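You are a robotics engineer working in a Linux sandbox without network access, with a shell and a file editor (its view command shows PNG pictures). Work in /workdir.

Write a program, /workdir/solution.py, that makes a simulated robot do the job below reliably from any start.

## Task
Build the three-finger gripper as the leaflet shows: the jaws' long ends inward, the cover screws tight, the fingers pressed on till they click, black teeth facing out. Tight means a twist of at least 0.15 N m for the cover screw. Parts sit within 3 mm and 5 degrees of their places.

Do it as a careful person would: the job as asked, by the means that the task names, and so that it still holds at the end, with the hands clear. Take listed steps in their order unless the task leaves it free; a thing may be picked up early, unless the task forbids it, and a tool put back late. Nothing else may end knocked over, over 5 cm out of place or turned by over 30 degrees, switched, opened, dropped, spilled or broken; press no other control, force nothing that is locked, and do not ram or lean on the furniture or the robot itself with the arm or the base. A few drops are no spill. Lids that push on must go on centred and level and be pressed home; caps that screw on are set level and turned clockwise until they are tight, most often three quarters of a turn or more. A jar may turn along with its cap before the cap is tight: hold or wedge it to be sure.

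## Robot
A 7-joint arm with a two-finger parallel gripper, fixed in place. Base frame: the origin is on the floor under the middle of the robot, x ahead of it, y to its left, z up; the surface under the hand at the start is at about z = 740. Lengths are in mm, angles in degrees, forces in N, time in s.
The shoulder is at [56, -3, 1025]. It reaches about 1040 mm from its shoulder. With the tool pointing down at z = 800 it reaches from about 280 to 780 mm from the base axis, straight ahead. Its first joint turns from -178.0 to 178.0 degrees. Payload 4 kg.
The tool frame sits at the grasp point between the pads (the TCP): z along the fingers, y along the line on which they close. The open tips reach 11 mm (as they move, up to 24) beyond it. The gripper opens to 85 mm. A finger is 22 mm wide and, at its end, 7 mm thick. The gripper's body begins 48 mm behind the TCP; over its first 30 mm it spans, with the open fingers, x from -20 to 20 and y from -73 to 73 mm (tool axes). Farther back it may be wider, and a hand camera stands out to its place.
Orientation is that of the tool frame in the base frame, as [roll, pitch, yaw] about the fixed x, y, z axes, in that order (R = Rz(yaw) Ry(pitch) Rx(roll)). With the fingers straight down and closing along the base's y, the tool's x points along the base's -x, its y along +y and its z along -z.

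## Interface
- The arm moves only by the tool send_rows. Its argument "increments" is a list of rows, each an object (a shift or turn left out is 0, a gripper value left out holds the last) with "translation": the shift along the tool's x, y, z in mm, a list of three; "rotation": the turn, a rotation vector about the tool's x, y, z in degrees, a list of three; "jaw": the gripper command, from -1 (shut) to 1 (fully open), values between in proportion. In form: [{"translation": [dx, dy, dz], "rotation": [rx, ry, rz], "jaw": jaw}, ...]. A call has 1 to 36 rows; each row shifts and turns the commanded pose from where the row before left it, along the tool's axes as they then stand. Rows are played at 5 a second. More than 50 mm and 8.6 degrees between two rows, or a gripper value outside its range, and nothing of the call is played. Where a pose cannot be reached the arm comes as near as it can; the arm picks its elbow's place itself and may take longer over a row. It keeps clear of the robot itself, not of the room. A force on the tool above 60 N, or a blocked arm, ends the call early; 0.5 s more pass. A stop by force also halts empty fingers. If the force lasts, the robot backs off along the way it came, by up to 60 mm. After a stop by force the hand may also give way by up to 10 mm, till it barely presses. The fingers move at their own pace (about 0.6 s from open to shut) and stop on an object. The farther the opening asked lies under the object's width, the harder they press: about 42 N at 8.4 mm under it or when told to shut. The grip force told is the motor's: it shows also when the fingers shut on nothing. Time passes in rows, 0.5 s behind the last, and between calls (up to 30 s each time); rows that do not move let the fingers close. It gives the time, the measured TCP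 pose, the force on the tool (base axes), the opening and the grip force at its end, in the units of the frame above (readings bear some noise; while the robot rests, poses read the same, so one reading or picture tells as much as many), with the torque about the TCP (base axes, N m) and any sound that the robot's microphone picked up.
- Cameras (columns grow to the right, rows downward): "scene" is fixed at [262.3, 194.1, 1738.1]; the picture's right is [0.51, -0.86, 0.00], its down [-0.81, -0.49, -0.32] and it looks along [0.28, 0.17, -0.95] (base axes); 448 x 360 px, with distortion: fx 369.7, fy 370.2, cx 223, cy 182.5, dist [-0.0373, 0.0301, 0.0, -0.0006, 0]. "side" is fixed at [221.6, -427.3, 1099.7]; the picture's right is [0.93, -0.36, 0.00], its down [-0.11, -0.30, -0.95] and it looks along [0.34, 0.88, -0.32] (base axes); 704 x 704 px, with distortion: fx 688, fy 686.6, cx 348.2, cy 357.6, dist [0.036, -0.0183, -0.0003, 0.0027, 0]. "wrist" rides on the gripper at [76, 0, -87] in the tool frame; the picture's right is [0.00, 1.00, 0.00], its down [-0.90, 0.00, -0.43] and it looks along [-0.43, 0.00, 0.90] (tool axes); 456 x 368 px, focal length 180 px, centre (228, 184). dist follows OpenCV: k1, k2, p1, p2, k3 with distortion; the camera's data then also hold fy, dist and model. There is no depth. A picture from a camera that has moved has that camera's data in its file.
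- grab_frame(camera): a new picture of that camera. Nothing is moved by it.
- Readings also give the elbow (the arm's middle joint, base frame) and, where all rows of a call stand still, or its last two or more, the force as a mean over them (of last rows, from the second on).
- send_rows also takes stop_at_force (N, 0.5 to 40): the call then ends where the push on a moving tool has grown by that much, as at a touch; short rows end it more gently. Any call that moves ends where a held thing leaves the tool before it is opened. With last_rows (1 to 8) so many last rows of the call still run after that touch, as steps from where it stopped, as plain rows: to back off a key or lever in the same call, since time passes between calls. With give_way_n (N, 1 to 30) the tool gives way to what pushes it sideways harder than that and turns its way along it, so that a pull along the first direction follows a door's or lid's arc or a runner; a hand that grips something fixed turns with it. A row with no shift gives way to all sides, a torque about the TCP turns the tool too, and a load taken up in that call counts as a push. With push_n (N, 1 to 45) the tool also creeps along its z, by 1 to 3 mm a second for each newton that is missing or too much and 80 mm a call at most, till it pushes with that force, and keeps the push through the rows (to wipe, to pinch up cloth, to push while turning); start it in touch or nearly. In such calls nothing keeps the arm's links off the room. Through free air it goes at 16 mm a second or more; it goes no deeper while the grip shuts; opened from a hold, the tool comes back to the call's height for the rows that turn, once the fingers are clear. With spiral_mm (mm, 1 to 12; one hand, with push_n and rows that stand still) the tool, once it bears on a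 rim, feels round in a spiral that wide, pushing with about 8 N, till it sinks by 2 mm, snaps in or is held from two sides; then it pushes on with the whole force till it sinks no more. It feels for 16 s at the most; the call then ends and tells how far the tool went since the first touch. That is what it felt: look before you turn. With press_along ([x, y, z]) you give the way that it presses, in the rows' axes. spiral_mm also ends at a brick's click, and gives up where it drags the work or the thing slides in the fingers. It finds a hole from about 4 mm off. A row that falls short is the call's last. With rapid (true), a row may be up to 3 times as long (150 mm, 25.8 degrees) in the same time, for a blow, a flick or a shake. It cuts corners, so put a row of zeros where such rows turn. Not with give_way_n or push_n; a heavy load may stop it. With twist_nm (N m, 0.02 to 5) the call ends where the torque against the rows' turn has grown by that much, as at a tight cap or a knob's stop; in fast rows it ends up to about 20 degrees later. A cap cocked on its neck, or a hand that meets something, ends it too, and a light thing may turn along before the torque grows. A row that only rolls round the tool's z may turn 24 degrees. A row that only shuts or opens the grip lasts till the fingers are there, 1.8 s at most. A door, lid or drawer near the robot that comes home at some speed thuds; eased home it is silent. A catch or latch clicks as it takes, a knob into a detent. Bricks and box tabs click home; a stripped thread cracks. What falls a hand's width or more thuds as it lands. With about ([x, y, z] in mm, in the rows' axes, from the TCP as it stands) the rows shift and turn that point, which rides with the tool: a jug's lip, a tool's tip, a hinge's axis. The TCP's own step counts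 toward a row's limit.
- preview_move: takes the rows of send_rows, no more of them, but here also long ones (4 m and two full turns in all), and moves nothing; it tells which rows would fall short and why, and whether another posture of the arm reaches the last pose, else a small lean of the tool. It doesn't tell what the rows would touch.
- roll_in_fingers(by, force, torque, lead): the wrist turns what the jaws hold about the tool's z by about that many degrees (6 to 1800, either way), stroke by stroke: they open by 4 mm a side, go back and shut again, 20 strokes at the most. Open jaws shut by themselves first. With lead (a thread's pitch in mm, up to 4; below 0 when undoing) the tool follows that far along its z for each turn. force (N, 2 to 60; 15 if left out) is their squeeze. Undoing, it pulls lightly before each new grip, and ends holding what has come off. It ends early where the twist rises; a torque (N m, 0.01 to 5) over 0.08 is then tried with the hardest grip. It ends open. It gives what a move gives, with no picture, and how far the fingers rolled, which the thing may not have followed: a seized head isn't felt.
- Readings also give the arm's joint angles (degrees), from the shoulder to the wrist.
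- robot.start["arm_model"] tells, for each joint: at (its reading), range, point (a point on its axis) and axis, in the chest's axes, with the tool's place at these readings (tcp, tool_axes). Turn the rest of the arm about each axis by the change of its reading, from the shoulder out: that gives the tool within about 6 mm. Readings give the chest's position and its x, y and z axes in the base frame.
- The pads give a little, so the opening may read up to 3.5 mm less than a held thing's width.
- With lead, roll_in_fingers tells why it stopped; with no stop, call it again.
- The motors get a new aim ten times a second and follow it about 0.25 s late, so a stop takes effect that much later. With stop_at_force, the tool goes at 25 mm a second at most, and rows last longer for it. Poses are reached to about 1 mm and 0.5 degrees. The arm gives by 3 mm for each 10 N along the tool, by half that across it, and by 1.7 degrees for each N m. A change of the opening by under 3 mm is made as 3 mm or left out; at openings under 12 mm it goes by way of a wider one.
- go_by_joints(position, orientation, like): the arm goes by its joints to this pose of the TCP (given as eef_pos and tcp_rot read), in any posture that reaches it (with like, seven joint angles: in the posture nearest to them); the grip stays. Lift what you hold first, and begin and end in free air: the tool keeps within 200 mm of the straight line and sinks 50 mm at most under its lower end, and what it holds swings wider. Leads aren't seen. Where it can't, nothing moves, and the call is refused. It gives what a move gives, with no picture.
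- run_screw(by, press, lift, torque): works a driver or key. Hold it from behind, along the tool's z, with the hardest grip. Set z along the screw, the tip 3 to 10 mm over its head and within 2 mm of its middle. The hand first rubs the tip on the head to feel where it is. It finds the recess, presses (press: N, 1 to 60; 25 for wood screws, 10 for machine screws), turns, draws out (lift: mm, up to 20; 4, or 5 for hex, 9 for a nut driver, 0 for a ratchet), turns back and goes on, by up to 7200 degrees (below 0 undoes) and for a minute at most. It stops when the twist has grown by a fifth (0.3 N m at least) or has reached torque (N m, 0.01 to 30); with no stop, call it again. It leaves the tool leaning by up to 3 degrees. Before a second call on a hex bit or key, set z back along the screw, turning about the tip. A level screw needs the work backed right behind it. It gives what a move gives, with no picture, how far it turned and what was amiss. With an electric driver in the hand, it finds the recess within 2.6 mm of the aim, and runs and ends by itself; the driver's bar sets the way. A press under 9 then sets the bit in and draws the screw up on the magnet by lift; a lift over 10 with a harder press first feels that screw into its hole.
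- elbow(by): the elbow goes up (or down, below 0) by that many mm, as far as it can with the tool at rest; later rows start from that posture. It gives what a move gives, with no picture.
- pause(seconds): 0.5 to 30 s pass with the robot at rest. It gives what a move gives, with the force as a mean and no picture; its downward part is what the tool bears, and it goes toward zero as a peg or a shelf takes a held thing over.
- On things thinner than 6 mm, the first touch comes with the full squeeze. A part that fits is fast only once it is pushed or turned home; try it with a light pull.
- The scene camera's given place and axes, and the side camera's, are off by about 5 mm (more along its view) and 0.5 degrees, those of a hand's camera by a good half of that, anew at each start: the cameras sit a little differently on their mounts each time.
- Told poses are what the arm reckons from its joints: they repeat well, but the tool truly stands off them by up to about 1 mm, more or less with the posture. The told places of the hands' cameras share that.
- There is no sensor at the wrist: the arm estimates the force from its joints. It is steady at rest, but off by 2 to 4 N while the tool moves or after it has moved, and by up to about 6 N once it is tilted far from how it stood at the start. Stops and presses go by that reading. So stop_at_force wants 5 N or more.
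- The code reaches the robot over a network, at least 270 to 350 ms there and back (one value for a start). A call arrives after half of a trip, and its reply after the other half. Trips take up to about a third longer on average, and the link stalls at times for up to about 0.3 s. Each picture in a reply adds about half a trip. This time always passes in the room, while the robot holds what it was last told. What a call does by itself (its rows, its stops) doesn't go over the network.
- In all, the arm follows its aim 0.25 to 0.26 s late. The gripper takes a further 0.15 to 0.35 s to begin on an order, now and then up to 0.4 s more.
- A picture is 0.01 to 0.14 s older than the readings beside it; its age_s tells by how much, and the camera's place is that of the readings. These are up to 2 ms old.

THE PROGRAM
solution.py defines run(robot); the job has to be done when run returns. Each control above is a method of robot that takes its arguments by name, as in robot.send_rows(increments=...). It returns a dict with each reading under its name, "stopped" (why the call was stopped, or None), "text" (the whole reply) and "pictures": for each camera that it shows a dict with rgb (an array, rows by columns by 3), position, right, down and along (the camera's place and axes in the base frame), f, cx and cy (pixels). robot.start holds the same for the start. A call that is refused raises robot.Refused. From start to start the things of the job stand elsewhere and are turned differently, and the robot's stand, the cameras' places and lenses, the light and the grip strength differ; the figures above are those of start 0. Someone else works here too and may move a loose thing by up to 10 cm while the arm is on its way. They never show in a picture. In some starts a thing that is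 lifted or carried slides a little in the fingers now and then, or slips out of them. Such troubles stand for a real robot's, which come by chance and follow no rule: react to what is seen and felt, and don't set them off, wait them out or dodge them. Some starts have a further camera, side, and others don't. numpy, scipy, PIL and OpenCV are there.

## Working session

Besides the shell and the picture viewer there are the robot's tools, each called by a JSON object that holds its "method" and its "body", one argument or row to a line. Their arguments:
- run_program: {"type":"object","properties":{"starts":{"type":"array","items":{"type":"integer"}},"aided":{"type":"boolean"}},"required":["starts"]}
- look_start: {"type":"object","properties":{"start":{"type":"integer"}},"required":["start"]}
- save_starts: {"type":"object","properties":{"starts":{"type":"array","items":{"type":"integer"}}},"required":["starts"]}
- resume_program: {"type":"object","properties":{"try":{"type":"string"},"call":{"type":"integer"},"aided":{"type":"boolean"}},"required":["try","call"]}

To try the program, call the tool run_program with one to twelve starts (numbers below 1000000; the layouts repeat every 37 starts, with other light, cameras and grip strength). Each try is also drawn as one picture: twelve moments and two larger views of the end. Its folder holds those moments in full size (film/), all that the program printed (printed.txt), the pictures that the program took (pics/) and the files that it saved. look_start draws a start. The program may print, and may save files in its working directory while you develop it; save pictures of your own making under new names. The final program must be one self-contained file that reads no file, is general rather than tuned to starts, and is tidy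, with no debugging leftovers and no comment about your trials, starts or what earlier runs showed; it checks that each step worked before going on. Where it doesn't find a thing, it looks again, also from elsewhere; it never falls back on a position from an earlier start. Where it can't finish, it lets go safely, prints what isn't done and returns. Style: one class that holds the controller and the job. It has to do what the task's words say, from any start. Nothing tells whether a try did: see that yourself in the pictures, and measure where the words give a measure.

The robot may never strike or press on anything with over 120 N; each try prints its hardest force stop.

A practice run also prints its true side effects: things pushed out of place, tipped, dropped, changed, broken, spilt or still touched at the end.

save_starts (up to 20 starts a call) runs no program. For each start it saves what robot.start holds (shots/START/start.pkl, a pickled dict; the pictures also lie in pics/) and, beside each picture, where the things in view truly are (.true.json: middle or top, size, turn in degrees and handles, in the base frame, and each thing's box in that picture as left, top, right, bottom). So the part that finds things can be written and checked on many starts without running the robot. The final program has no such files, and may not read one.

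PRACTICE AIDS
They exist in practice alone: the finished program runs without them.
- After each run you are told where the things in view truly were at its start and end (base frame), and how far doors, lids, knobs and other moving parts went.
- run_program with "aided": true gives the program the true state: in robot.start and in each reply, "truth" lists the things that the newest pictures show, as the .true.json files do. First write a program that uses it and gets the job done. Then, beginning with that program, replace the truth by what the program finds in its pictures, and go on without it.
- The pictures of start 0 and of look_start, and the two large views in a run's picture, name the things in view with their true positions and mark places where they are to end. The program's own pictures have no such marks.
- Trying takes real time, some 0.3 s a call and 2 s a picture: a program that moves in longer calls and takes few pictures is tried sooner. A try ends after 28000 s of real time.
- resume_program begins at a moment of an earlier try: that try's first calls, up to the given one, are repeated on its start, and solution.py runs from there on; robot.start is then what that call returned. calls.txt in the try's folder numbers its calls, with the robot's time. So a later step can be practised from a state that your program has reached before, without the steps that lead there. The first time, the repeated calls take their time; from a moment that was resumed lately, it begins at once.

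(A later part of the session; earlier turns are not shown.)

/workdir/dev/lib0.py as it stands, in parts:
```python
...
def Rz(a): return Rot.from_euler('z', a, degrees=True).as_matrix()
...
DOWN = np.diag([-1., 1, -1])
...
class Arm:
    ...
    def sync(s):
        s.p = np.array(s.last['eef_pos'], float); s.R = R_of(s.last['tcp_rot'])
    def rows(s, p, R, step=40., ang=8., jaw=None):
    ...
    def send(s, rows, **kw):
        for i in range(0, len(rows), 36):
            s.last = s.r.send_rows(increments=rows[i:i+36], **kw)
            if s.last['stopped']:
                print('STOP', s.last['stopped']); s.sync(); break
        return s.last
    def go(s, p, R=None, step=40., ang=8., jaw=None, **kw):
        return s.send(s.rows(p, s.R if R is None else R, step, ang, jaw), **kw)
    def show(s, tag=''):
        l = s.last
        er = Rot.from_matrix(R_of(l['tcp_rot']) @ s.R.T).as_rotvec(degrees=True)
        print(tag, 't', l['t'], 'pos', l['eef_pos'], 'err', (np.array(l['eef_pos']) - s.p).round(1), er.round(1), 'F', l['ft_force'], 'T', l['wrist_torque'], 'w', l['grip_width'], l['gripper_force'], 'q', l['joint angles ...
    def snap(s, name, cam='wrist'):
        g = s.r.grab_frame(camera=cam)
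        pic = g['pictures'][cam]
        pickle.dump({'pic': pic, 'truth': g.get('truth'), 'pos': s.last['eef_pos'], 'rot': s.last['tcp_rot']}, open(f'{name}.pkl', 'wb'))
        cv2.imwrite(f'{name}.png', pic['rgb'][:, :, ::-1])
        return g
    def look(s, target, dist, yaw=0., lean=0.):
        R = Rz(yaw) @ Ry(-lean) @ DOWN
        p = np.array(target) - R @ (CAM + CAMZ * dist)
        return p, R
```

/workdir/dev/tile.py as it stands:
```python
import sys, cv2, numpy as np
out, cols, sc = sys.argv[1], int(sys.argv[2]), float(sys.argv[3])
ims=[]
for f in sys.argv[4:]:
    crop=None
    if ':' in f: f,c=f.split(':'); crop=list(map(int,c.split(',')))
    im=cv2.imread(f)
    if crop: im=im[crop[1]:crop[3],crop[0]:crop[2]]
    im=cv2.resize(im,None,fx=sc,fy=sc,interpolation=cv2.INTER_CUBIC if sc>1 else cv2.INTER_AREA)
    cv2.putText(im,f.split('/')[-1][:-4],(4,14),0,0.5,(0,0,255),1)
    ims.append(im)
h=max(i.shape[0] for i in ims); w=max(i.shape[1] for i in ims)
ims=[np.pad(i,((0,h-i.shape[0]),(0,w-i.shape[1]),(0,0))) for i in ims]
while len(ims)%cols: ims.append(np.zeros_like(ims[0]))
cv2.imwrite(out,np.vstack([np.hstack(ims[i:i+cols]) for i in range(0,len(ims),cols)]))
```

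View /workdir/view/a.png

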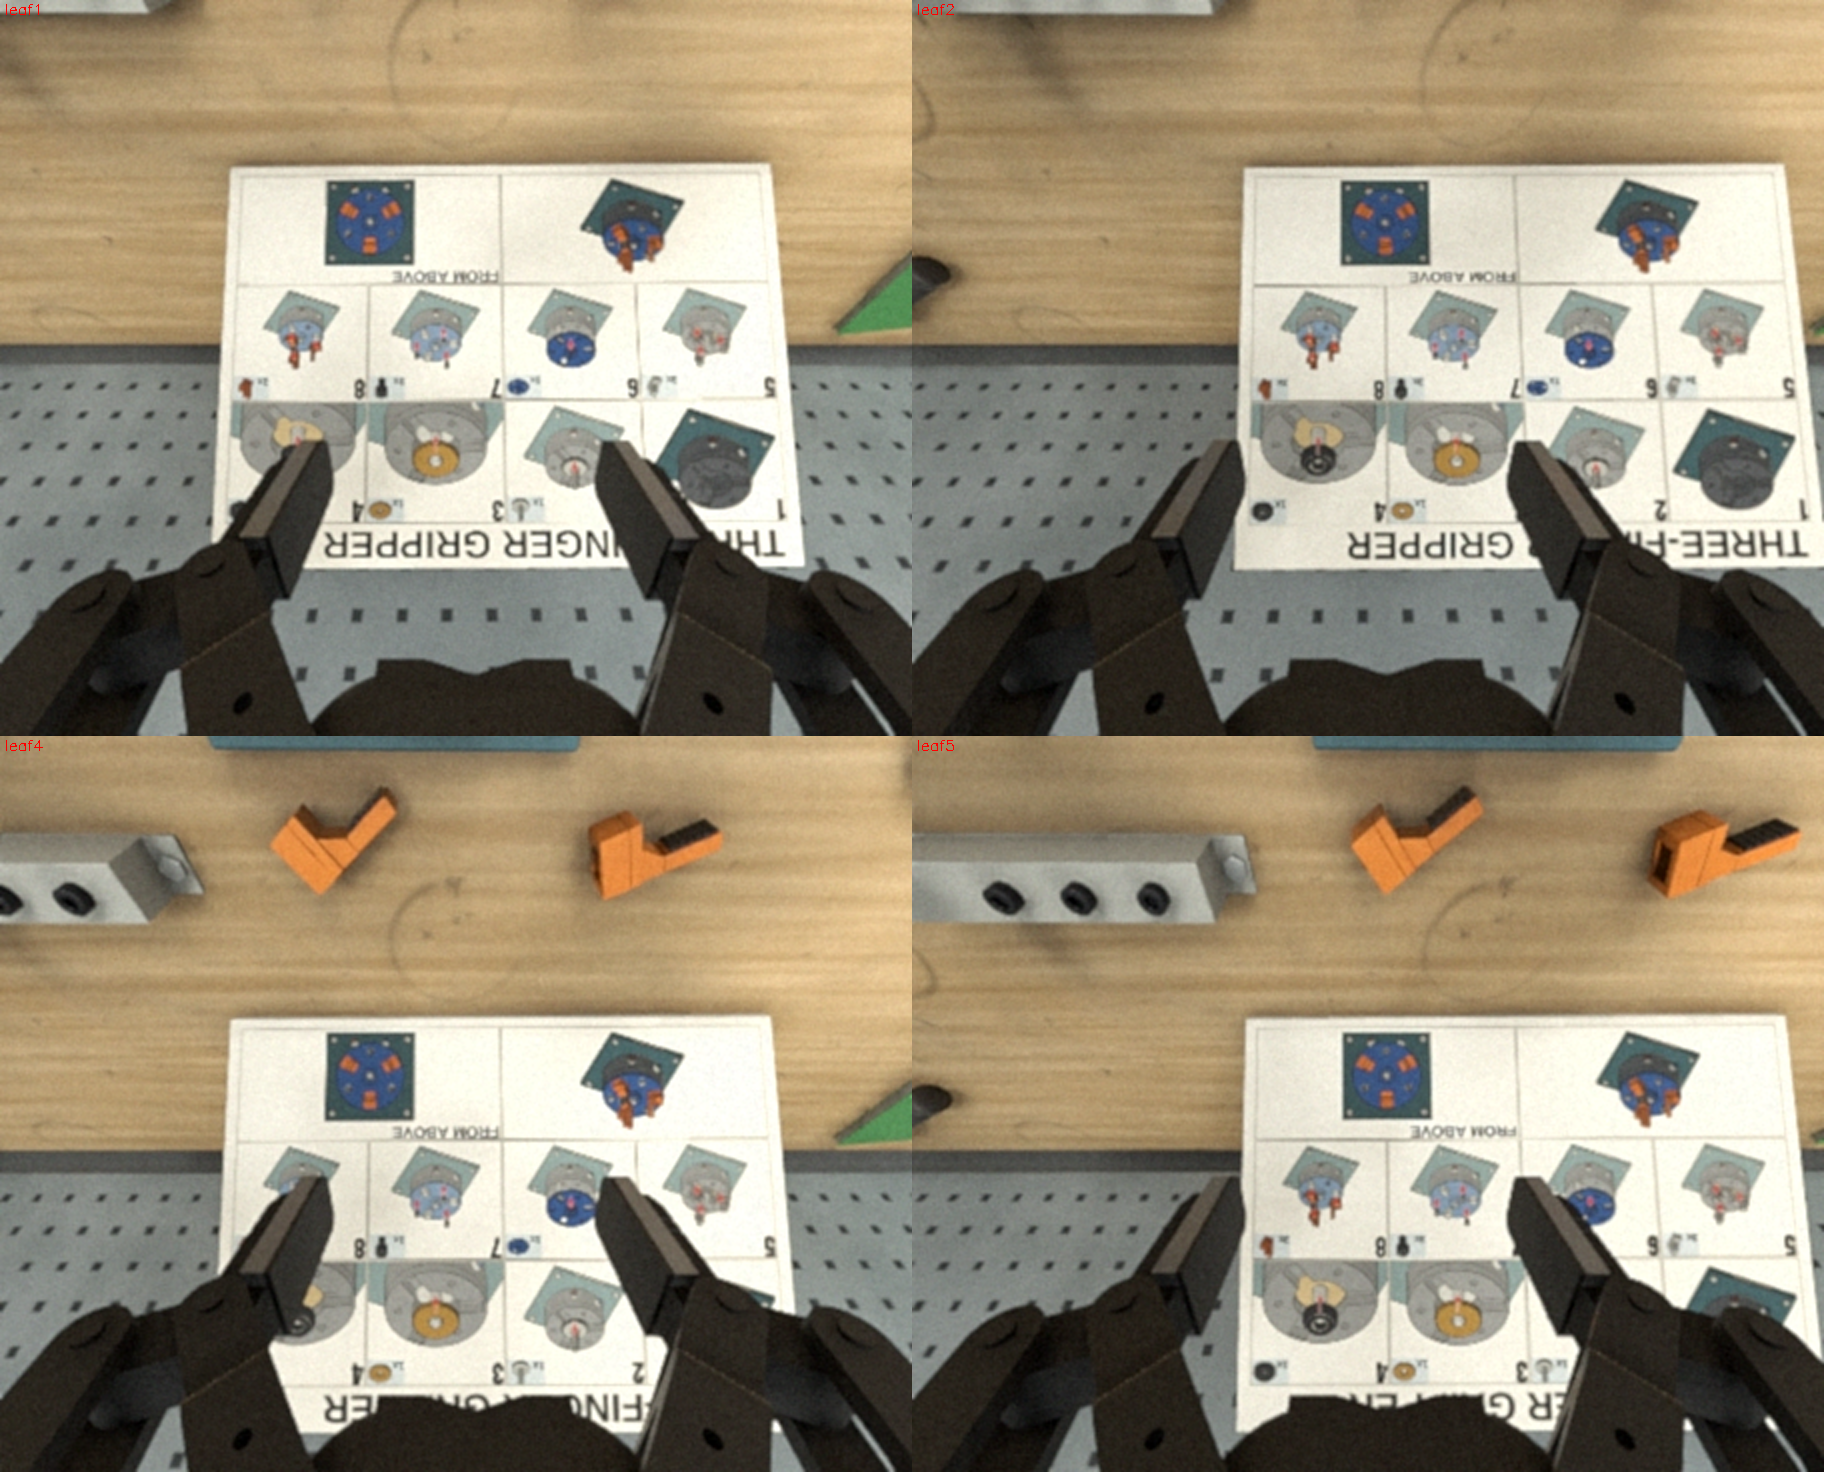

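```bash
cd /workdir; R=runs/004_start0; python3 dev/tile.py view/a.png 2 2 $R/housing.png:0,0,456,280 $R/piston.png:0,0,456,280 $R/cover.png:0,0,456,280 $R/finger.png:0,0,456,280
```

```text
(no output)
```

View /workdir/view/a.png

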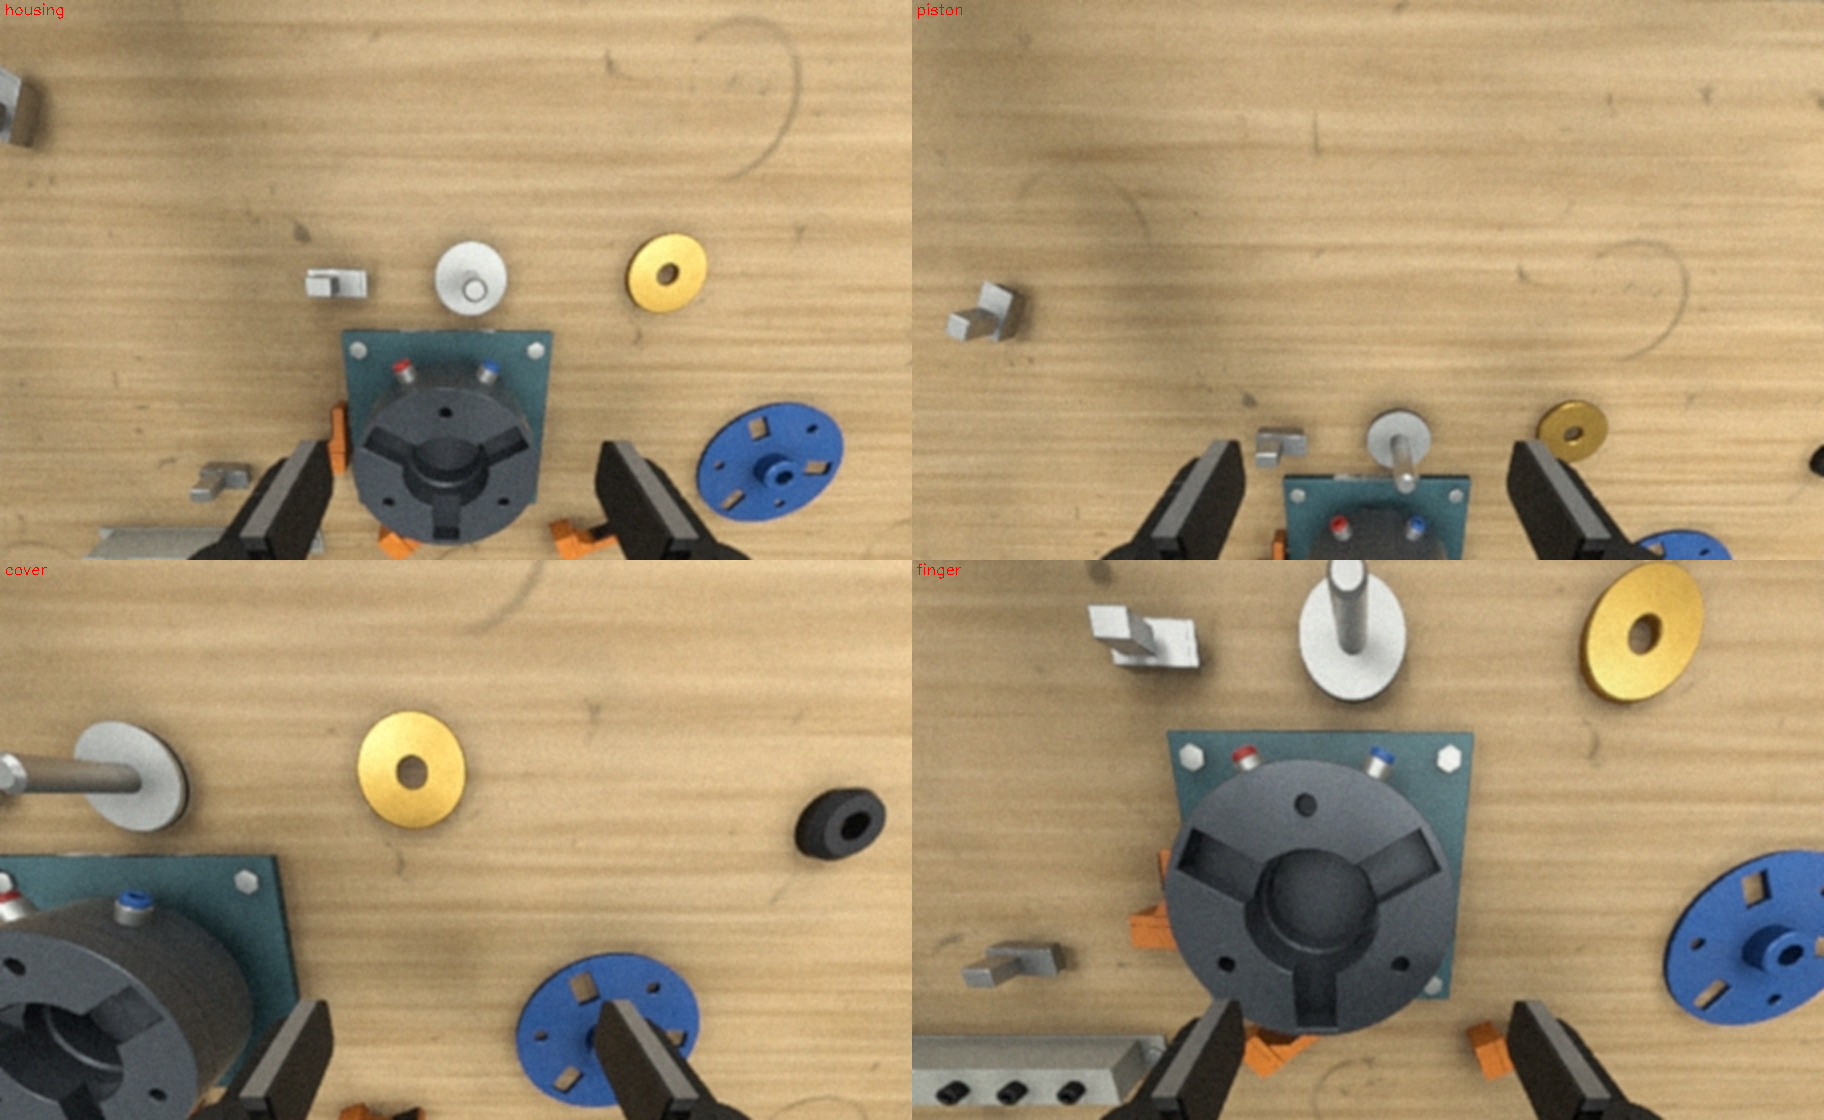

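```bash
cd /workdir; cat > dev/kin.py <<'E'
import numpy as np, pickle
from scipy.spatial.transform import Rotation as Rot
class Kin:
    def __init__(s, start):
        m = start['arm_model']
        s.q0 = np.array(m['at']); s.rng = np.array(m['range'])
        C = np.array(start['chest axes']).T; c = np.array(start['chest position'])
        s.pt = np.array(m['point']) @ C.T + c; s.ax = np.array(m['axis']) @ C.T
        s.ax /= np.linalg.norm(s.ax, axis=1)[:, None]
        s.p0 = C @ np.array(m['tcp']) + c; s.R0 = C @ np.array(m['tool_axes']).T
    def fk(s, q):
        R = np.eye(3); t = np.zeros(3); pts = []; axs = []
        for i in range(7):
            pts.append(R @ s.pt[i] + t); axs.append(R @ s.ax[i])
            Ri = Rot.from_rotvec(s.ax[i] * (q[i] - s.q0[i]), degrees=True).as_matrix()
            t = t + R @ (s.pt[i] - Ri @ s.pt[i]); R = R @ Ri
        return R @ s.p0 + t, R @ s.R0, np.array(pts), np.array(axs)
if __name__ == '__main__':
    np.set_printoptions(precision=2, suppress=True)
    for n in (0, 1, 25):
        k = Kin(pickle.load(open(f'shots/{n}/start.pkl', 'rb')))
        p, R, pts, axs = k.fk(np.zeros(7)); print(k.q0); print(p, R); print(np.hstack([pts, axs]))
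E
python3 dev/kin.py; python3 - <<'E'
import pickle
for s in range(37):
    d=pickle.load(open(f'/workdir/shots/{s}/start.pkl','rb')); print(s,d['joint angles'],d['elbow'],d['eef_pos'], d['tcp_rot'])
E
```

```text
[-50.69  32.23 -90.65  89.22  32.33  91.   140.56]
[  60.16    1.46 2069.31] [[-1.  0. -0.]
 [-0. -1.  0.]
 [-0.  0.  1.]]
[[  60.      0.    896.3     0.      0.      1.  ]
 [  59.97   -5.4  1024.7    -0.      1.      0.  ]
 [  60.01  -11.78 1235.15   -0.      0.     -1.  ]
 [  60.07   -5.38 1445.44    0.      1.      0.  ]
 [  60.03    0.99 1653.88   -0.     -0.     -1.  ]
 [  60.1     1.14 1759.81   -0.      1.     -0.  ]
 [  60.13    1.41 1927.21    0.     -0.     -1.  ]]
[ 56.52  16.14  -1.84  84.82   0.52  79.06 121.67]
[  59.94    1.24 2069.41] [[-1.  0.  0.]
 [-0. -1. -0.]
 [ 0. -0.  1.]]
[[  59.9    -0.2   896.4     0.      0.      1.  ]
 [  59.88   -5.61 1024.8    -0.      1.      0.  ]
 [  59.92  -11.98 1235.2    -0.     -0.     -1.  ]
 [  59.89   -5.59 1445.53   -0.      1.     -0.  ]
 [  59.85    0.8  1653.91   -0.     -0.     -1.  ]
 [  59.92    0.97 1759.91   -0.      1.      0.  ]
 [  59.9     1.17 1927.31   -0.      0.     -1.  ]]
[-27.5   34.48 -52.38  78.74  27.08  79.76 155.32]
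[  60.06    1.51 2069.52] [[-1. -0. -0.]
 [ 0. -1.  0.]
 [-0.  0.  1.]]
[[  60.1     0.09  896.5     0.      0.      1.  ]
 [  60.1    -5.32 1024.9     0.      1.      0.  ]
 [  60.09  -11.66 1235.25   -0.     -0.     -1.  ]
 [  60.14   -5.27 1445.67    0.      1.      0.  ]
 [  60.1     1.06 1654.03    0.      0.     -1.  ]
 [  60.14    1.31 1760.02    0.      1.     -0.  ]
 [  60.12    1.45 1927.52    0.     -0.     -1.  ]]
0 [-50.7, 32.2, -90.6, 89.2, 32.3, 91.0, 140.6] [189.9, -176.9, 1383.8] [429.0, 26.7, 1083.6] [-179.9, 0.1, 180.0]
1 [56.5, 16.1, -1.8, 84.8, 0.5, 79.1, 121.7] [129.1, 94.1, 1429.0] [284.8, 360.5, 1059.9] [-180.0, 0.0, -179.9]
2 [1.1, 18.2, -37.8, 90.7, 11.4, 75.0, 139.6] [188.0, -4.1, 1426.2] [414.9, 197.9, 1036.1] [-180.0, 0.0, -179.9]
3 [4.4, 26.0, 42.1, 82.1, -17.5, 78.4, -141.7] [248.1, 7.0, 1401.1] [494.2, -178.1, 1027.0] [180.0, 0.0, -179.9]
4 [1.5, 12.3, 17.9, 86.4, -3.8, 81.9, -163.4] [152.0, -3.2, 1436.0] [452.0, -84.9, 1081.4] [-180.0, 0.0, -179.9]
5 [28.1, 26.8, -12.2, 74.7, 5.6, 79.1, 140.0] [229.0, 83.9, 1401.0] [461.3, 287.6, 1032.3] [-180.0, 0.0, -179.9]
6 [51.1, 15.4, 0.3, 86.2, -0.1, 78.3, 129.2] [134.0, 84.0, 1430.0] [323.9, 327.0, 1057.4] [179.9, 0.0, -180.0]
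7 [17.1, 15.4, 34.5, 81.5, -8.7, 85.7, -162.9] [172.0, 28.1, 1428.8] [473.9, -57.5, 1095.4] [180.0, 0.0, -179.9]
8 [-37.5, 36.7, -68.5, 81.8, 34.0, 84.1, 149.9] [249.8, -157.8, 1366.0] [517.9, 5.2, 1027.7] [180.0, 0.0, -179.8]
9 [-30.0, 29.3, -64.9, 89.8, 26.9, 78.2, 142.3] [229.0, -108.0, 1395.1] [469.8, 84.8, 1023.6] [180.0, 0.0, 179.9]
10 [65.9, 16.1, 0.0, 76.3, -0.1, 87.7, 114.2] [113.0, 104.0, 1428.8] [234.6, 393.5, 1106.9] [180.0, -0.1, 180.0]
11 [27.2, 17.6, -14.9, 91.6, 4.7, 71.4, 137.1] [174.0, 53.0, 1426.1] [388.0, 261.0, 1017.5] [-180.0, 0.0, -179.9]
12 [-19.4, 24.3, -60.0, 91.4, 21.5, 76.7, 136.7] [215.9, -64.0, 1409.9] [434.2, 152.0, 1031.4] [179.9, 0.0, -179.9]
13 [-5.9, 27.1, 34.7, 75.4, -15.1, 82.2, -140.3] [252.9, -26.2, 1398.1] [496.6, -220.0, 1043.8] [-180.0, -0.1, -180.0]
14 [18.2, 19.9, 51.2, 90.7, -15.8, 77.0, -145.0] [203.0, 39.1, 1419.0] [457.3, -130.9, 1037.1] [180.0, 0.0, -179.9]
15 [72.8, 18.4, 2.9, 79.4, -0.9, 82.2, 110.2] [105.0, 126.1, 1424.1] [205.2, 420.4, 1071.3] [180.0, 0.0, -179.9]
16 [49.4, 14.9, -0.2, 84.1, 0.0, 81.0, 130.5] [133.9, 79.0, 1431.0] [330.9, 319.5, 1073.0] [-180.0, 0.0, -180.0]
17 [14.0, 27.9, -26.2, 67.7, 12.0, 87.0, 141.8] [250.0, 41.1, 1398.1] [493.3, 240.1, 1073.1] [-180.0, 0.0, 180.0]
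18 [45.9, 21.9, -0.5, 81.5, 0.1, 76.6, 133.6] [172.9, 109.1, 1414.9] [379.1, 334.7, 1033.0] [180.0, 0.0, 180.0]
19 [18.6, 22.7, 50.2, 85.8, -17.6, 79.7, -147.4] [221.0, 45.9, 1410.9] [485.0, -114.9, 1043.6] [-180.0, 0.1, -179.9]
20 [-43.1, 28.5, -69.5, 82.3, 26.5, 87.3, 154.7] [195.9, -140.0, 1397.9] [477.6, -1.2, 1076.1] [180.0, 0.0, 179.9]
21 [60.3, 14.4, -2.6, 92.3, 0.7, 73.3, 117.0] [116.0, 88.0, 1431.8] [246.9, 359.3, 1032.7] [180.0, 0.0, -180.0]
22 [34.5, 13.5, -3.9, 78.1, 0.9, 88.4, 141.7] [144.2, 51.0, 1434.1] [386.2, 251.2, 1116.0] [180.0, 0.0, -179.9]
23 [47.5, 17.8, -0.1, 91.4, 0.0, 70.8, 132.4] [151.0, 91.0, 1425.0] [346.0, 315.5, 1012.5] [179.9, 0.0, -180.0]
24 [-47.3, 32.8, -86.0, 79.2, 33.0, 96.9, 146.6] [203.1, -171.1, 1382.0] [459.7, 5.2, 1113.8] [180.0, 0.1, -179.9]
25 [-27.5, 34.5, -52.4, 78.7, 27.1, 79.8, 155.3] [264.0, -114.8, 1373.9] [543.0, 19.4, 1012.0] [180.0, 0.0, 179.9]
26 [-2.7, 13.4, 30.4, 85.9, -6.8, 82.5, -146.6] [159.9, -11.2, 1433.0] [424.0, -176.8, 1082.1] [180.0, 0.0, -179.9]
27 [-6.9, 27.1, -44.3, 67.1, 18.5, 92.6, 146.8] [244.9, -30.2, 1402.1] [504.5, 148.0, 1108.8] [179.9, 0.0, -180.0]
28 [-137.4, -41.4, -82.9, 90.3, -41.1, 94.5, -127.1] [261.0, 199.9, 1336.1] [454.1, -47.3, 1047.2] [180.0, 0.0, 180.0]
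29 [5.1, 28.8, 40.3, 80.4, -18.6, 77.5, -144.4] [266.1, 11.8, 1391.1] [518.9, -162.1, 1012.0] [-179.9, 0.0, 180.0]
30 [30.8, 25.9, -8.8, 69.7, 3.8, 84.7, 140.9] [220.1, 88.9, 1404.0] [458.4, 291.7, 1065.9] [-180.0, 0.0, 180.0]
31 [58.4, 20.7, -1.5, 83.7, 0.6, 75.5, 120.1] [142.1, 124.1, 1419.0] [289.2, 391.0, 1031.2] [179.9, 0.1, -179.9]
32 [7.9, 22.4, 44.3, 88.3, -15.9, 75.7, -141.8] [224.1, 16.1, 1411.9] [467.5, -167.3, 1023.4] [180.0, 0.0, -179.9]
33 [-35.2, 27.5, -63.7, 89.8, 25.0, 78.4, 149.0] [209.1, -116.1, 1401.0] [470.2, 48.5, 1030.4] [-180.0, 0.0, -179.9]
34 [-47.6, 46.1, -97.1, 90.1, 45.9, 94.9, 132.4] [253.2, -229.1, 1320.9] [460.7, 5.3, 1044.0] [179.9, 0.1, 179.9]
35 [-30.0, 24.5, -66.2, 86.3, 22.4, 83.8, 143.4] [202.0, -93.0, 1410.1] [448.8, 99.3, 1068.9] [180.0, 0.0, -179.9]
36 [32.9, 13.5, -6.4, 78.2, 1.5, 88.4, 140.9] [145.1, 47.8, 1434.0] [384.2, 252.2, 1116.1] [180.0, 0.0, 180.0]
```

```bash
cd /workdir; python3 - <<'E'
s=open('dev/lib0.py').read()
s=s.replace("""    def go(s, p, R=None, step=40., ang=8., jaw=None, **kw):
        return s.send(s.rows(p, s.R if R is None else R, step, ang, jaw), **kw)""","""    def go(s, p, R=None, step=40., ang=8., jaw=None, **kw):
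        R = s.R if R is None else R
        if np.linalg.norm(np.array(s.last['eef_pos']) - s.p) > 5: s.sync()
        return s.send(s.rows(p, R, step, ang, jaw), **kw)
    def joints(s, p, R, like=None):
        kw = {} if like is None else {'like': list(map(float, like))}
        s.last = s.r.go_by_joints(position=list(map(float, p)), orientation=Rot.from_matrix(R).as_euler('xyz', degrees=True).tolist(), **kw)
        s.p, s.R = np.array(p, float), R
    def grip(s, w, n=3):
        return s.send([{'jaw': float(np.clip(w / 42.5 - 1, -1, 1))}] * n)""")
open('dev/lib0.py','w').write(s)
E
cat dev/lib0.py > solution.py; cat >> solution.py <<'E'

def run(robot):
    a = Arm(robot)
    a.joints([400, -20, 950], Rz(-110) @ DOWN, [0, 20, 0, 90, 0, 70, 70]); a.show('joints'); print(a.last['text'])
    a.go([356, -75, 930], Rz(-110.8) @ DOWN); a.show()
    for w in (85, 60, 40, 28, 14, 0):
        a.grip(w); a.show(f'w{w}'); a.snap(f'gs{w}', 'side'); a.snap(f'gw{w}')
    a.go(a.p, Rz(-200.8) @ DOWN); a.show(); a.snap('gside0', 'side')
    a.grip(85); a.snap('gside85', 'side')
    for i in range(3):
        a.send([{}]); a.show('zero')
    for i in range(3):
        a.go(a.p + [0.3, 0, 0]); a.show('small')
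    print(robot.preview_move(increments=[{'translation': [400, 0, 0]}, {'rotation': [0, 0, 250]}]))
    H = np.array([570, 330, 795.])
    a.go([500, 250, 950], Rz(-150) @ DOWN)
    k = 0
    for yaw in (-150, -240, -300, -240, -150, -60, 0):
        for lean in ((0, -25) if k < 3 or k > 8 else (0,)):
            p, R = a.look(H, 170 if lean == 0 else 150, yaw, lean)
            a.go(p, R); a.show(f'h{k} {yaw} {lean}'); a.snap(f'h{k}'); k += 1
    a.go([a.p[0], a.p[1], 950], Rz(0) @ DOWN)
    for i, (y, z, x) in enumerate([(400, 925, 880), (290, 925, 880), (400, 860, 843), (290, 860, 843), (400, 795, 805), (270, 795, 805)]):
        p, R = a.look([x, y - 20, z], 160, 0, 50 if z > 900 else 40)
        p = p + [-30, 0, 20]
        a.go(p, R); a.show(); a.snap(f'leaf{i}')
    a.go([550, 300, 1000], DOWN)
E
```

```text
(no output)
```

{"method": "run_program", "body": {
  "starts": [0],
  "aided": true
}}

```text
start 0: the program ran to its end; ended at 82 s after 64 calls; force stops 0; side effects: none; picture: runs/005_start0/film.png
truly, at the start (base frame, mm): gripper piston middle [459.0, 316.0, 772.0], turned -107.0 degrees; bronze gland ring middle [456.0, 454.0, 744.0], turned -145.0 degrees; wedge cone middle [480.0, 681.0, 747.0], turned -31.0 degrees; gripper cover middle [616.0, 577.0, 750.0], turned -2.0 degrees; base jaw middle [462.0, 225.0, 757.0], turned -91.0 degrees; base jaw middle [359.0, 38.0, 757.0], turned -33.0 degrees; base jaw middle [624.0, 113.0, 757.0], turned -92.0 degrees; gripper finger middle [684.0, 424.0, 750.0], turned -157.0 degrees; cover screw middle [700.0, 142.0, 773.0], turned -90.0 degrees; gripper finger middle [584.0, 205.0, 750.0], turned -93.0 degrees; cover screw middle [700.0, 106.0, 773.0], turned -90.0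 degrees; gripper finger middle [678.0, 268.0, 750.0], turned -143.0 degrees; cover screw middle [700.0, 70.0, 773.0], turned -90.0 degrees; yellow t-handle hex key middle [700.0, 8.0, 800.0], turned 180.0 degrees
truly, at the end (base frame, mm): gripper piston middle [459.0, 316.0, 772.0], turned -107.0 degrees; bronze gland ring middle [456.0, 454.0, 744.0], turned -145.0 degrees; wedge cone middle [480.0, 681.0, 747.0], turned -31.0 degrees; gripper cover middle [616.0, 577.0, 750.0], turned -2.0 degrees; base jaw middle [462.0, 225.0, 757.0], turned -91.0 degrees; base jaw middle [359.0, 38.0, 757.0], turned -33.0 degrees; base jaw middle [624.0, 113.0, 757.0], turned -92.0 degrees; gripper finger middle [684.0, 424.0, 750.0], turned -157.0 degrees; cover screw middle [700.0, 142.0, 773.0], turned -90.0 degrees; gripper finger middle [584.0, 205.0, 750.0], turned -93.0 degrees; cover screw middle [700.0, 106.0, 773.0], turned -90.0 degrees; gripper finger middle [678.0, 268.0, 750.0], turned -143.0 degrees; cover screw middle [700.0, 70.0, 773.0], turned -90.0 degrees; yellow t-handle hex key middle [700.0, 8.0, 800.0], turned 180.0 degrees; gripper leaflet middle [901.0, 362.0, 873.0], turned -89.0 degrees
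8, 66.7, -10.8]
h1 -150 -25 t 41.3 pos [543.6, 313.5, 834.8] err [ 0.4 -1.1  0.7] [-0.2 -0.1  0.1] F [-1.0, 1.6, -1.2] T [-0.39, -0.42, -0.03] w 85.2 0.1 q [23.4, 38.0, -15.4, 104.7, 40.7, 16.9, -40.2]
h2 -240 0 t 45.0 pos [568.3, 331.7, 861.7] err [-0.2 -0.8  0.2] [ 0.2  0.1 -0.3] F [-0.7, 0.9, -0.7] T [-0.15, -0.18, 0.23] w 85.2 0.0 q [31.7, 49.5, -2.6, 64.5, 1.9, 66.0, -94.4]
h3 -240 -25 t 47.1 pos [554.8, 356.1, 833.8] err [ 0.2 -0.7 -0.3] [ 0.   0.1 -0.1] F [-0.2, -0.1, -2.0] T [-0.16, -0.11, 0.2] w 85.2 0.0 q [51.0, 57.3, 8.6, 58.9, 17.5, 72.2, -112.6]
h4 -300 0 t 50.9 pos [571.4, 332.5, 860.4] err [-0.1 -0.  -1.1] [-0.2 -0.3 -0.1] F [-1.0, 1.6, -0.4] T [-0.38, -0.09, 0.07] w 85.2 0.1 q [38.2, 49.9, 11.1, 64.2, -8.9, 66.6, -147.6]
h5 -240 0 t 53.7 pos [568.7, 332.3, 861.1] err [ 0.2 -0.2 -0.4] [ 0. -0. -0.] F [-1.1, 0.9, -0.1] T [-0.12, -0.19, -0.02] w 85.2 0.2 q [31.1, 49.8, -4.2, 64.1, 3.5, 66.3, -95.2]
h6 -150 0 t 57.4 pos [568.1, 328.4, 860.9] err [ 0.6 -0.2 -0.6] [-0.1  0.1  0. ] F [-0.4, 1.1, -0.8] T [-0.19, -0.17, 0.06] w 85.2 0.1 q [21.3, 52.0, -25.3, 64.3, 21.2, 68.1, -15.8]
h7 -60 0 t 61.0 pos [571.5, 328.2, 860.7] err [ 0.   0.7 -0.8] [ 0.1 -0.2  0.2] F [-1.5, 0.8, -1.8] T [-0.28, -0.28, 0.13] w 85.2 0.1 q [13.9, 57.0, -44.6, 63.5, 38.1, 72.9, 65.1]
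h8 0 0 t 63.8 pos [572.6, 330.0, 861.2] err [-0.3  0.  -0.3] [ 0.2 -0.2  0.1] F [-1.3, 0.0, -0.7] T [-0.14, -0.24, 0.15] w 85.2 0.1 q [10.7, 61.1, -56.2, 62.8, 48.2, 77.5, 120.2]
 t 68.0 pos [809.7, 379.8, 988.3] err [-0.9 -0.2  0.8] [ 0.1  0.1 -0.2] F [-0.2, 1.1, -1.5] T [-0.3, -0.18, -0.09] w 85.2 0.0 q [22.7, 58.4, -38.5, 52.1, 81.5, 54.4, 105.8]
 t 70.6 pos [810.4, 270.8, 987.1] err [-0.2  0.8 -0.4] [ 0.1 -0.  -0.2] F [-0.4, 2.6, -2.0] T [-0.48, -0.39, -0.1] w 85.2 0.0 q [9.6, 50.8, -38.4, 69.8, 84.5, 45.3, 100.5]
 t 73.4 pos [782.8, 378.3, 929.3] err [ 1.2 -1.7  0.6] [ 0.2 -0.1  0. ] F [-1.4, 1.3, -1.3] T [-0.36, -0.24, -0.04] w 85.2 0.1 q [21.6, 61.1, -40.5, 51.5, 73.6, 56.8, 111.3]
 t 75.2 pos [781.4, 269.4, 929.8] err [-0.2 -0.6  1.1] [ 0.3 -0.2  0.3] F [-0.4, 1.7, -0.4] T [-0.23, -0.03, 0.09] w 85.2 0.0 q [7.6, 54.1, -42.2, 69.6, 76.7, 48.4, 107.8]
 t 77.2 pos [744.3, 378.1, 864.5] err [ 0.7 -1.9  0.8] [-0.  -0.2 -0.2] F [-0.5, 1.3, -2.5] T [-0.21, -0.36, 0.07] w 85.2 0.0 q [21.7, 61.2, -37.7, 64.8, 81.3, 51.7, 95.7]
 t 79.4 pos [744.3, 248.0, 864.9] err [ 0.7 -2.   1.2] [ 0.2 -0.2  0. ] F [-0.1, 1.7, -0.9] T [-0.43, -0.22, 0.06] w 85.2 0.0 q [7.5, 53.3, -36.0, 83.4, 87.4, 40.7, 90.2]
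```

```bash
cd /workdir; R=runs/005_start0; head -32 $R/printed.txt | cut -c1-900; python3 dev/tile.py view/a.png 4 1 $R/gs85.png:150,0,600,480 $R/gs40.png:150,0,600,480 $R/gs14.png:150,0,600,480 $R/gside85.png:150,0,600,480 $R/gw85.png $R/gw40.png $R/gw14.png $R/gside0.png:150,0,600,480
```

```text
joints t 4.5 pos [399.6, -19.9, 950.2] err [-0.4  0.1  0.2] [-0.2 -0.   0.1] F [-0.6, -1.0, -1.0] T [0.08, -0.04, 0.16] w 85.2 0.0 q [-17.0, 12.0, -16.1, 112.9, 4.3, 55.6, 68.9]
t: 4.5
eef_pos: [399.6, -19.9, 950.2]
tcp_rot: [179.9, 0.2, 70.1]
ft_force: [-0.6, -1.0, -1.0]
wrist_torque: [0.08, -0.04, 0.16]
grip_width: 85.2
gripper_force: 0.0
joint angles: [-17.0, 12.0, -16.1, 112.9, 4.3, 55.6, 68.9]
elbow: [139.7, -30.0, 1437.3]
chest position: [-0.0, 0.0, 1024.7]
chest axes: [[1.0, 0.0, 0.0], [0.0, 1.0, 0.0], [0.0, 0.0, 1.0]]
 t 5.9 pos [355.6, -75.3, 929.6] err [-0.4 -0.3 -0.4] [ 0.   0.  -0.1] F [-1.1, -0.4, -0.6] T [0.01, 0.04, 0.17] w 85.2 0.0 q [-25.7, 9.3, -12.7, 120.8, 2.6, 50.1, 80.6]
w85 t 7.3 pos [355.8, -74.6, 930.1] err [-0.2  0.4  0.1] [ 0.   0.  -0.1] F [-0.9, -0.2, -0.8] T [-0.03, 0.03, 0.16] w 85.2 0.0 q [-25.6, 9.2, -12.7, 120.8, 2.7, 50.2, 80.5]
w60 t 10.0 pos [355.8, -74.6, 930.1] err [-0.2  0.4  0.1] [ 0.   0.  -0.1] F [-0.9, -0.1, -0.8] T [-0.04, 0.01, 0.16] w 60.0 0.1 q [-25.6, 9.2, -12.7, 120.8, 2.6, 50.2, 80.5]
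w40 t 12.7 pos [355.8, -74.6, 930.1] err [-0.2  0.4  0.1] [ 0.   0.  -0.1] F [-0.8, -0.2, -0.7] T [-0.02, 0.02, 0.13] w 40.0 0.0 q [-25.6, 9.2, -12.7, 120.8, 2.7, 50.2, 80.5]
w28 t 15.4 pos [355.8, -74.6, 930.1] err [-0.2  0.4  0.1] [ 0.   0.  -0.1] F [-0.8, -0.1, -0.8] T [-0.02, 0.03, 0.14] w 28.1 0.1 q [-25.6, 9.2, -12.7, 120.8, 2.7, 50.2, 80.5]
w14 t 18.1 pos [355.8, -74.6, 930.1] err [-0.2  0.4  0.1] [ 0.   0.  -0.1] F [-0.8, -0.1, -0.7] T [-0.03, 0.04, 0.15] w 13.9 0.1 q [-25.6, 9.2, -12.7, 120.8, 2.7, 50.2, 80.5]
w0 t 20.8 pos [355.8, -74.6, 930.1] err [-0.2  0.4  0.1] [ 0.   0.  -0.1] F [-0.8, -0.1, -0.7] T [-0.03, 0.02, 0.15] w 0.0 31.7 q [-25.6, 9.2, -12.7, 120.8, 2.7, 50.2, 80.5]
 t 24.9 pos [356.3, -74.9, 929.8] err [ 0.3  0.1 -0.2] [ 0.  -0.  -0.1] F [-0.7, -0.3, -1.4] T [-0.05, -0.01, 0.05] w 0.0 31.8 q [-14.9, 8.8, -0.5, 121.1, 0.1, 50.1, -6.5]
zero t 29.0 pos [356.3, -74.9, 929.8] err [ 0.3  0.1 -0.2] [-0.   0.   0.1] F [-0.7, -0.3, -1.4] T [-0.04, -0.02, 0.03] w 85.2 0.1 q [-14.9, 8.8, -0.5, 121.1, 0.1, 50.1, -6.4]
zero t 30.0 pos [356.3, -74.9, 929.8] err [ 0.3  0.1 -0.2] [-0.   0.   0.1] F [-0.7, -0.3, -1.4] T [-0.04, -0.02, 0.05] w 85.2 0.1 q [-14.9, 8.8, -0.5, 121.1, 0.1, 50.1, -6.4]
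zero t 31.0 pos [356.3, -74.9, 929.8] err [ 0.3  0.1 -0.2] [-0.   0.   0.1] F [-0.7, -0.3, -1.4] T [-0.03, -0.01, 0.05] w 85.2 0.1 q [-14.9, 8.8, -0.5, 121.1, 0.1, 50.1, -6.4]
small t 32.0 pos [356.3, -74.9, 929.8] err [ 0.   0.1 -0.2] [-0.   0.   0.1] F [-0.7, -0.3, -1.4] T [-0.04, -0.01, 0.05] w 85.2 0.0 q [-14.9, 8.8, -0.5, 121.1, 0.1, 50.1, -6.4]
small t 33.0 pos [356.3, -74.9, 929.8] err [-0.3  0.1 -0.2] [-0.   0.   0.1] F [-0.7, -0.3, -1.4] T [-0.01, -0.05, 0.05] w 85.2 0.0 q [-14.9, 8.8, -0.5, 121.1, 0.1, 50.1, -6.4]
small t 34.0 pos [356.9, -74.1, 929.7] err [-0.   0.9 -0.3] [-0.   0.   0.1] F [-0.7, -0.6, -1.4] T [-0.03, -0.03, 0.05] w 85.2 0.3 q [-14.8, 8.8, -0.6, 121.0, 0.1, 50.1, -6.5]
{'stopped': None, 'text': 'would fall short: row 2 (row 2: joint 4 at its end (1 is at the shoulder); short by 1.0 mm and 82.0 degrees; another posture of the arm reaches the last pose)', 'would fall short': 'row 2 (row 2: joint 4 at its end (1 is at the shoulder); short by 1.0 mm and 82.0 degrees; another posture of the arm reaches the last pose)', 'truth': [{'name': 'gripper piston', 'centre': [459.0, 316.0, 772.0], 'size': [49.0, 49.0, 65.0], 'yaw': -107.0, 'tilt': 0, 'foot_top_z': [740.0, 805.0]}, {'name': 'bronze gland ring', 'centre': [456.0, 454.0, 744.0], 'size': [55.0, 55.0, 8.0], 'yaw': -145.0, 'tilt': 0, 'foot_top_z': [740.0, 748.0]}, {'name': 'wedge cone', 'centre': [480.0, 681.0, 747.0], 'size': [38.0, 38.0, 14.0], 'yaw': -31.0, 'tilt': 0, 'foot_top_z': [740.0, 754.0]}, {'name': 'gripper cover', 'centre': [616.0, 577.0, 750.0], 'size': [120.0, 120.0, 20.0], 'yaw': -2.0, 'til
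h0 -150 0 t 39.2 pos [567.7, 327.7, 860.9] err [ 0.2 -0.9 -0.6] [-0.2  0.1 -0.1] F [-0.3, -0.1, -0.2] T [-0.11, -0.23, 0.1] w 85.2 0.1 q [25.7, 50.4, -15.3, 64.6, 12.8, 66.7, -10.8]
h1 -150 -25 t 41.3 pos [543.6, 313.5, 834.8] err [ 0.4 -1.1  0.7] [-0.2 -0.1  0.1] F [-1.0, 1.6, -1.2] T [-0.39, -0.42, -0.03] w 85.2 0.1 q [23.4, 38.0, -15.4, 104.7, 40.7, 16.9, -40.2]
h2 -240 0 t 45.0 pos [568.3, 331.7, 861.7] err [-0.2 -0.8  0.2] [ 0.2  0.1 -0.3] F [-0.7, 0.9, -0.7] T [-0.15, -0.18, 0.23] w 85.2 0.0 q [31.7, 49.5, -2.6, 64.5, 1.9, 66.0, -94.4]
h3 -240 -25 t 47.1 pos [554.8, 356.1, 833.8] err [ 0.2 -0.7 -0.3] [ 0.   0.1 -0.1] F [-0.2, -0.1, -2.0] T [-0.16, -0.11, 0.2] w 85.2 0.0 q [51.0, 57.3, 8.6, 58.9, 17.5, 72.2, -112.6]
h4 -300 0 t 50.9 pos [571.4, 332.5, 860.4] err [-0.1 -0.  -1.1] [-0.2 -0.3 -0.1] F [-1.0, 1.6, -0.4] T [-0.38, -0.09, 0.07] w 85.2 0.1 q [38.2, 49.9, 11.1, 64.2, -8.9, 66.6, -147.6]
```

View /workdir/view/a.png

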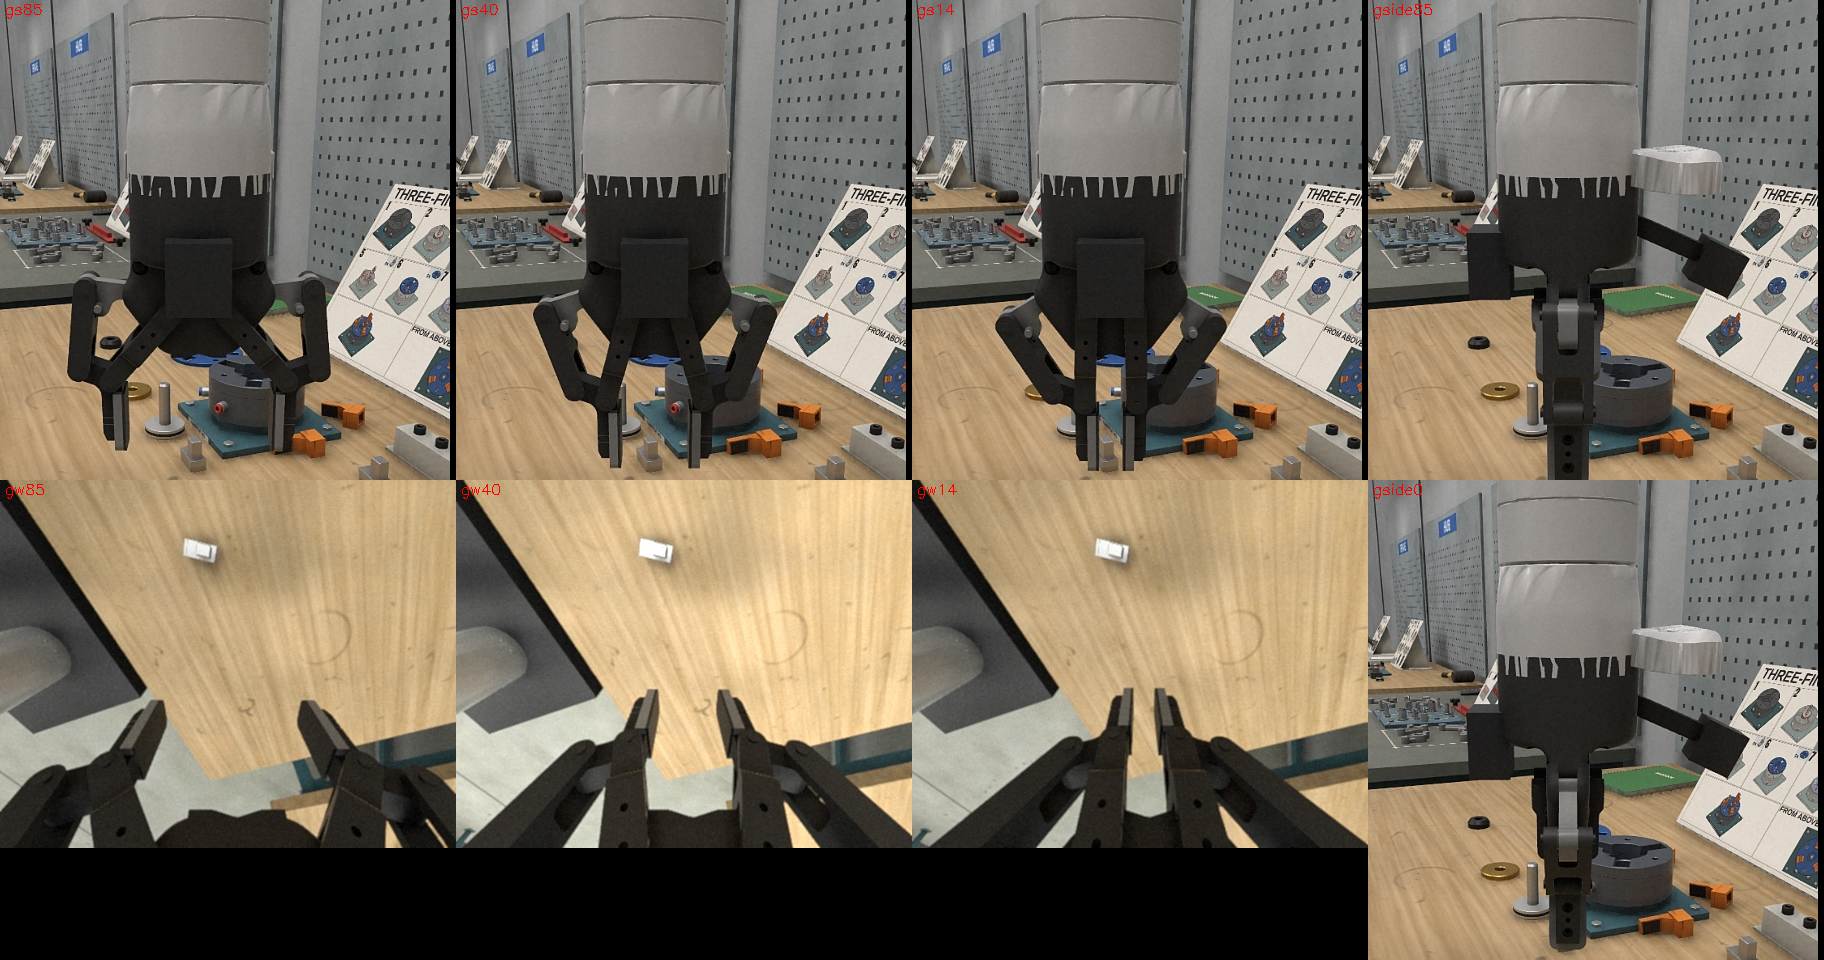

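```bash
cd /workdir; R=runs/005_start0; python3 - <<'E'
import cv2, numpy as np
R='/workdir/runs/005_start0'
ims=[cv2.resize(cv2.imread(f'{R}/leaf{i}.png')[::-1,::-1][110:330,40:416],None,fx=2.5,fy=2.5,interpolation=cv2.INTER_CUBIC) for i in range(6)]
cv2.imwrite('/workdir/view/a.png',np.vstack([np.hstack(ims[i:i+2]) for i in (0,2,4)]))
E
python3 dev/tile.py view/b.png 3 2.6 $R/h0.png:108,80,348,290 $R/h1.png:108,80,348,290 $R/h3.png:108,80,348,290 $R/h4.png:108,80,348,290 $R/h7.png:108,80,348,290 $R/h8.png:108,80,348,290
```

```text
(no output)
```

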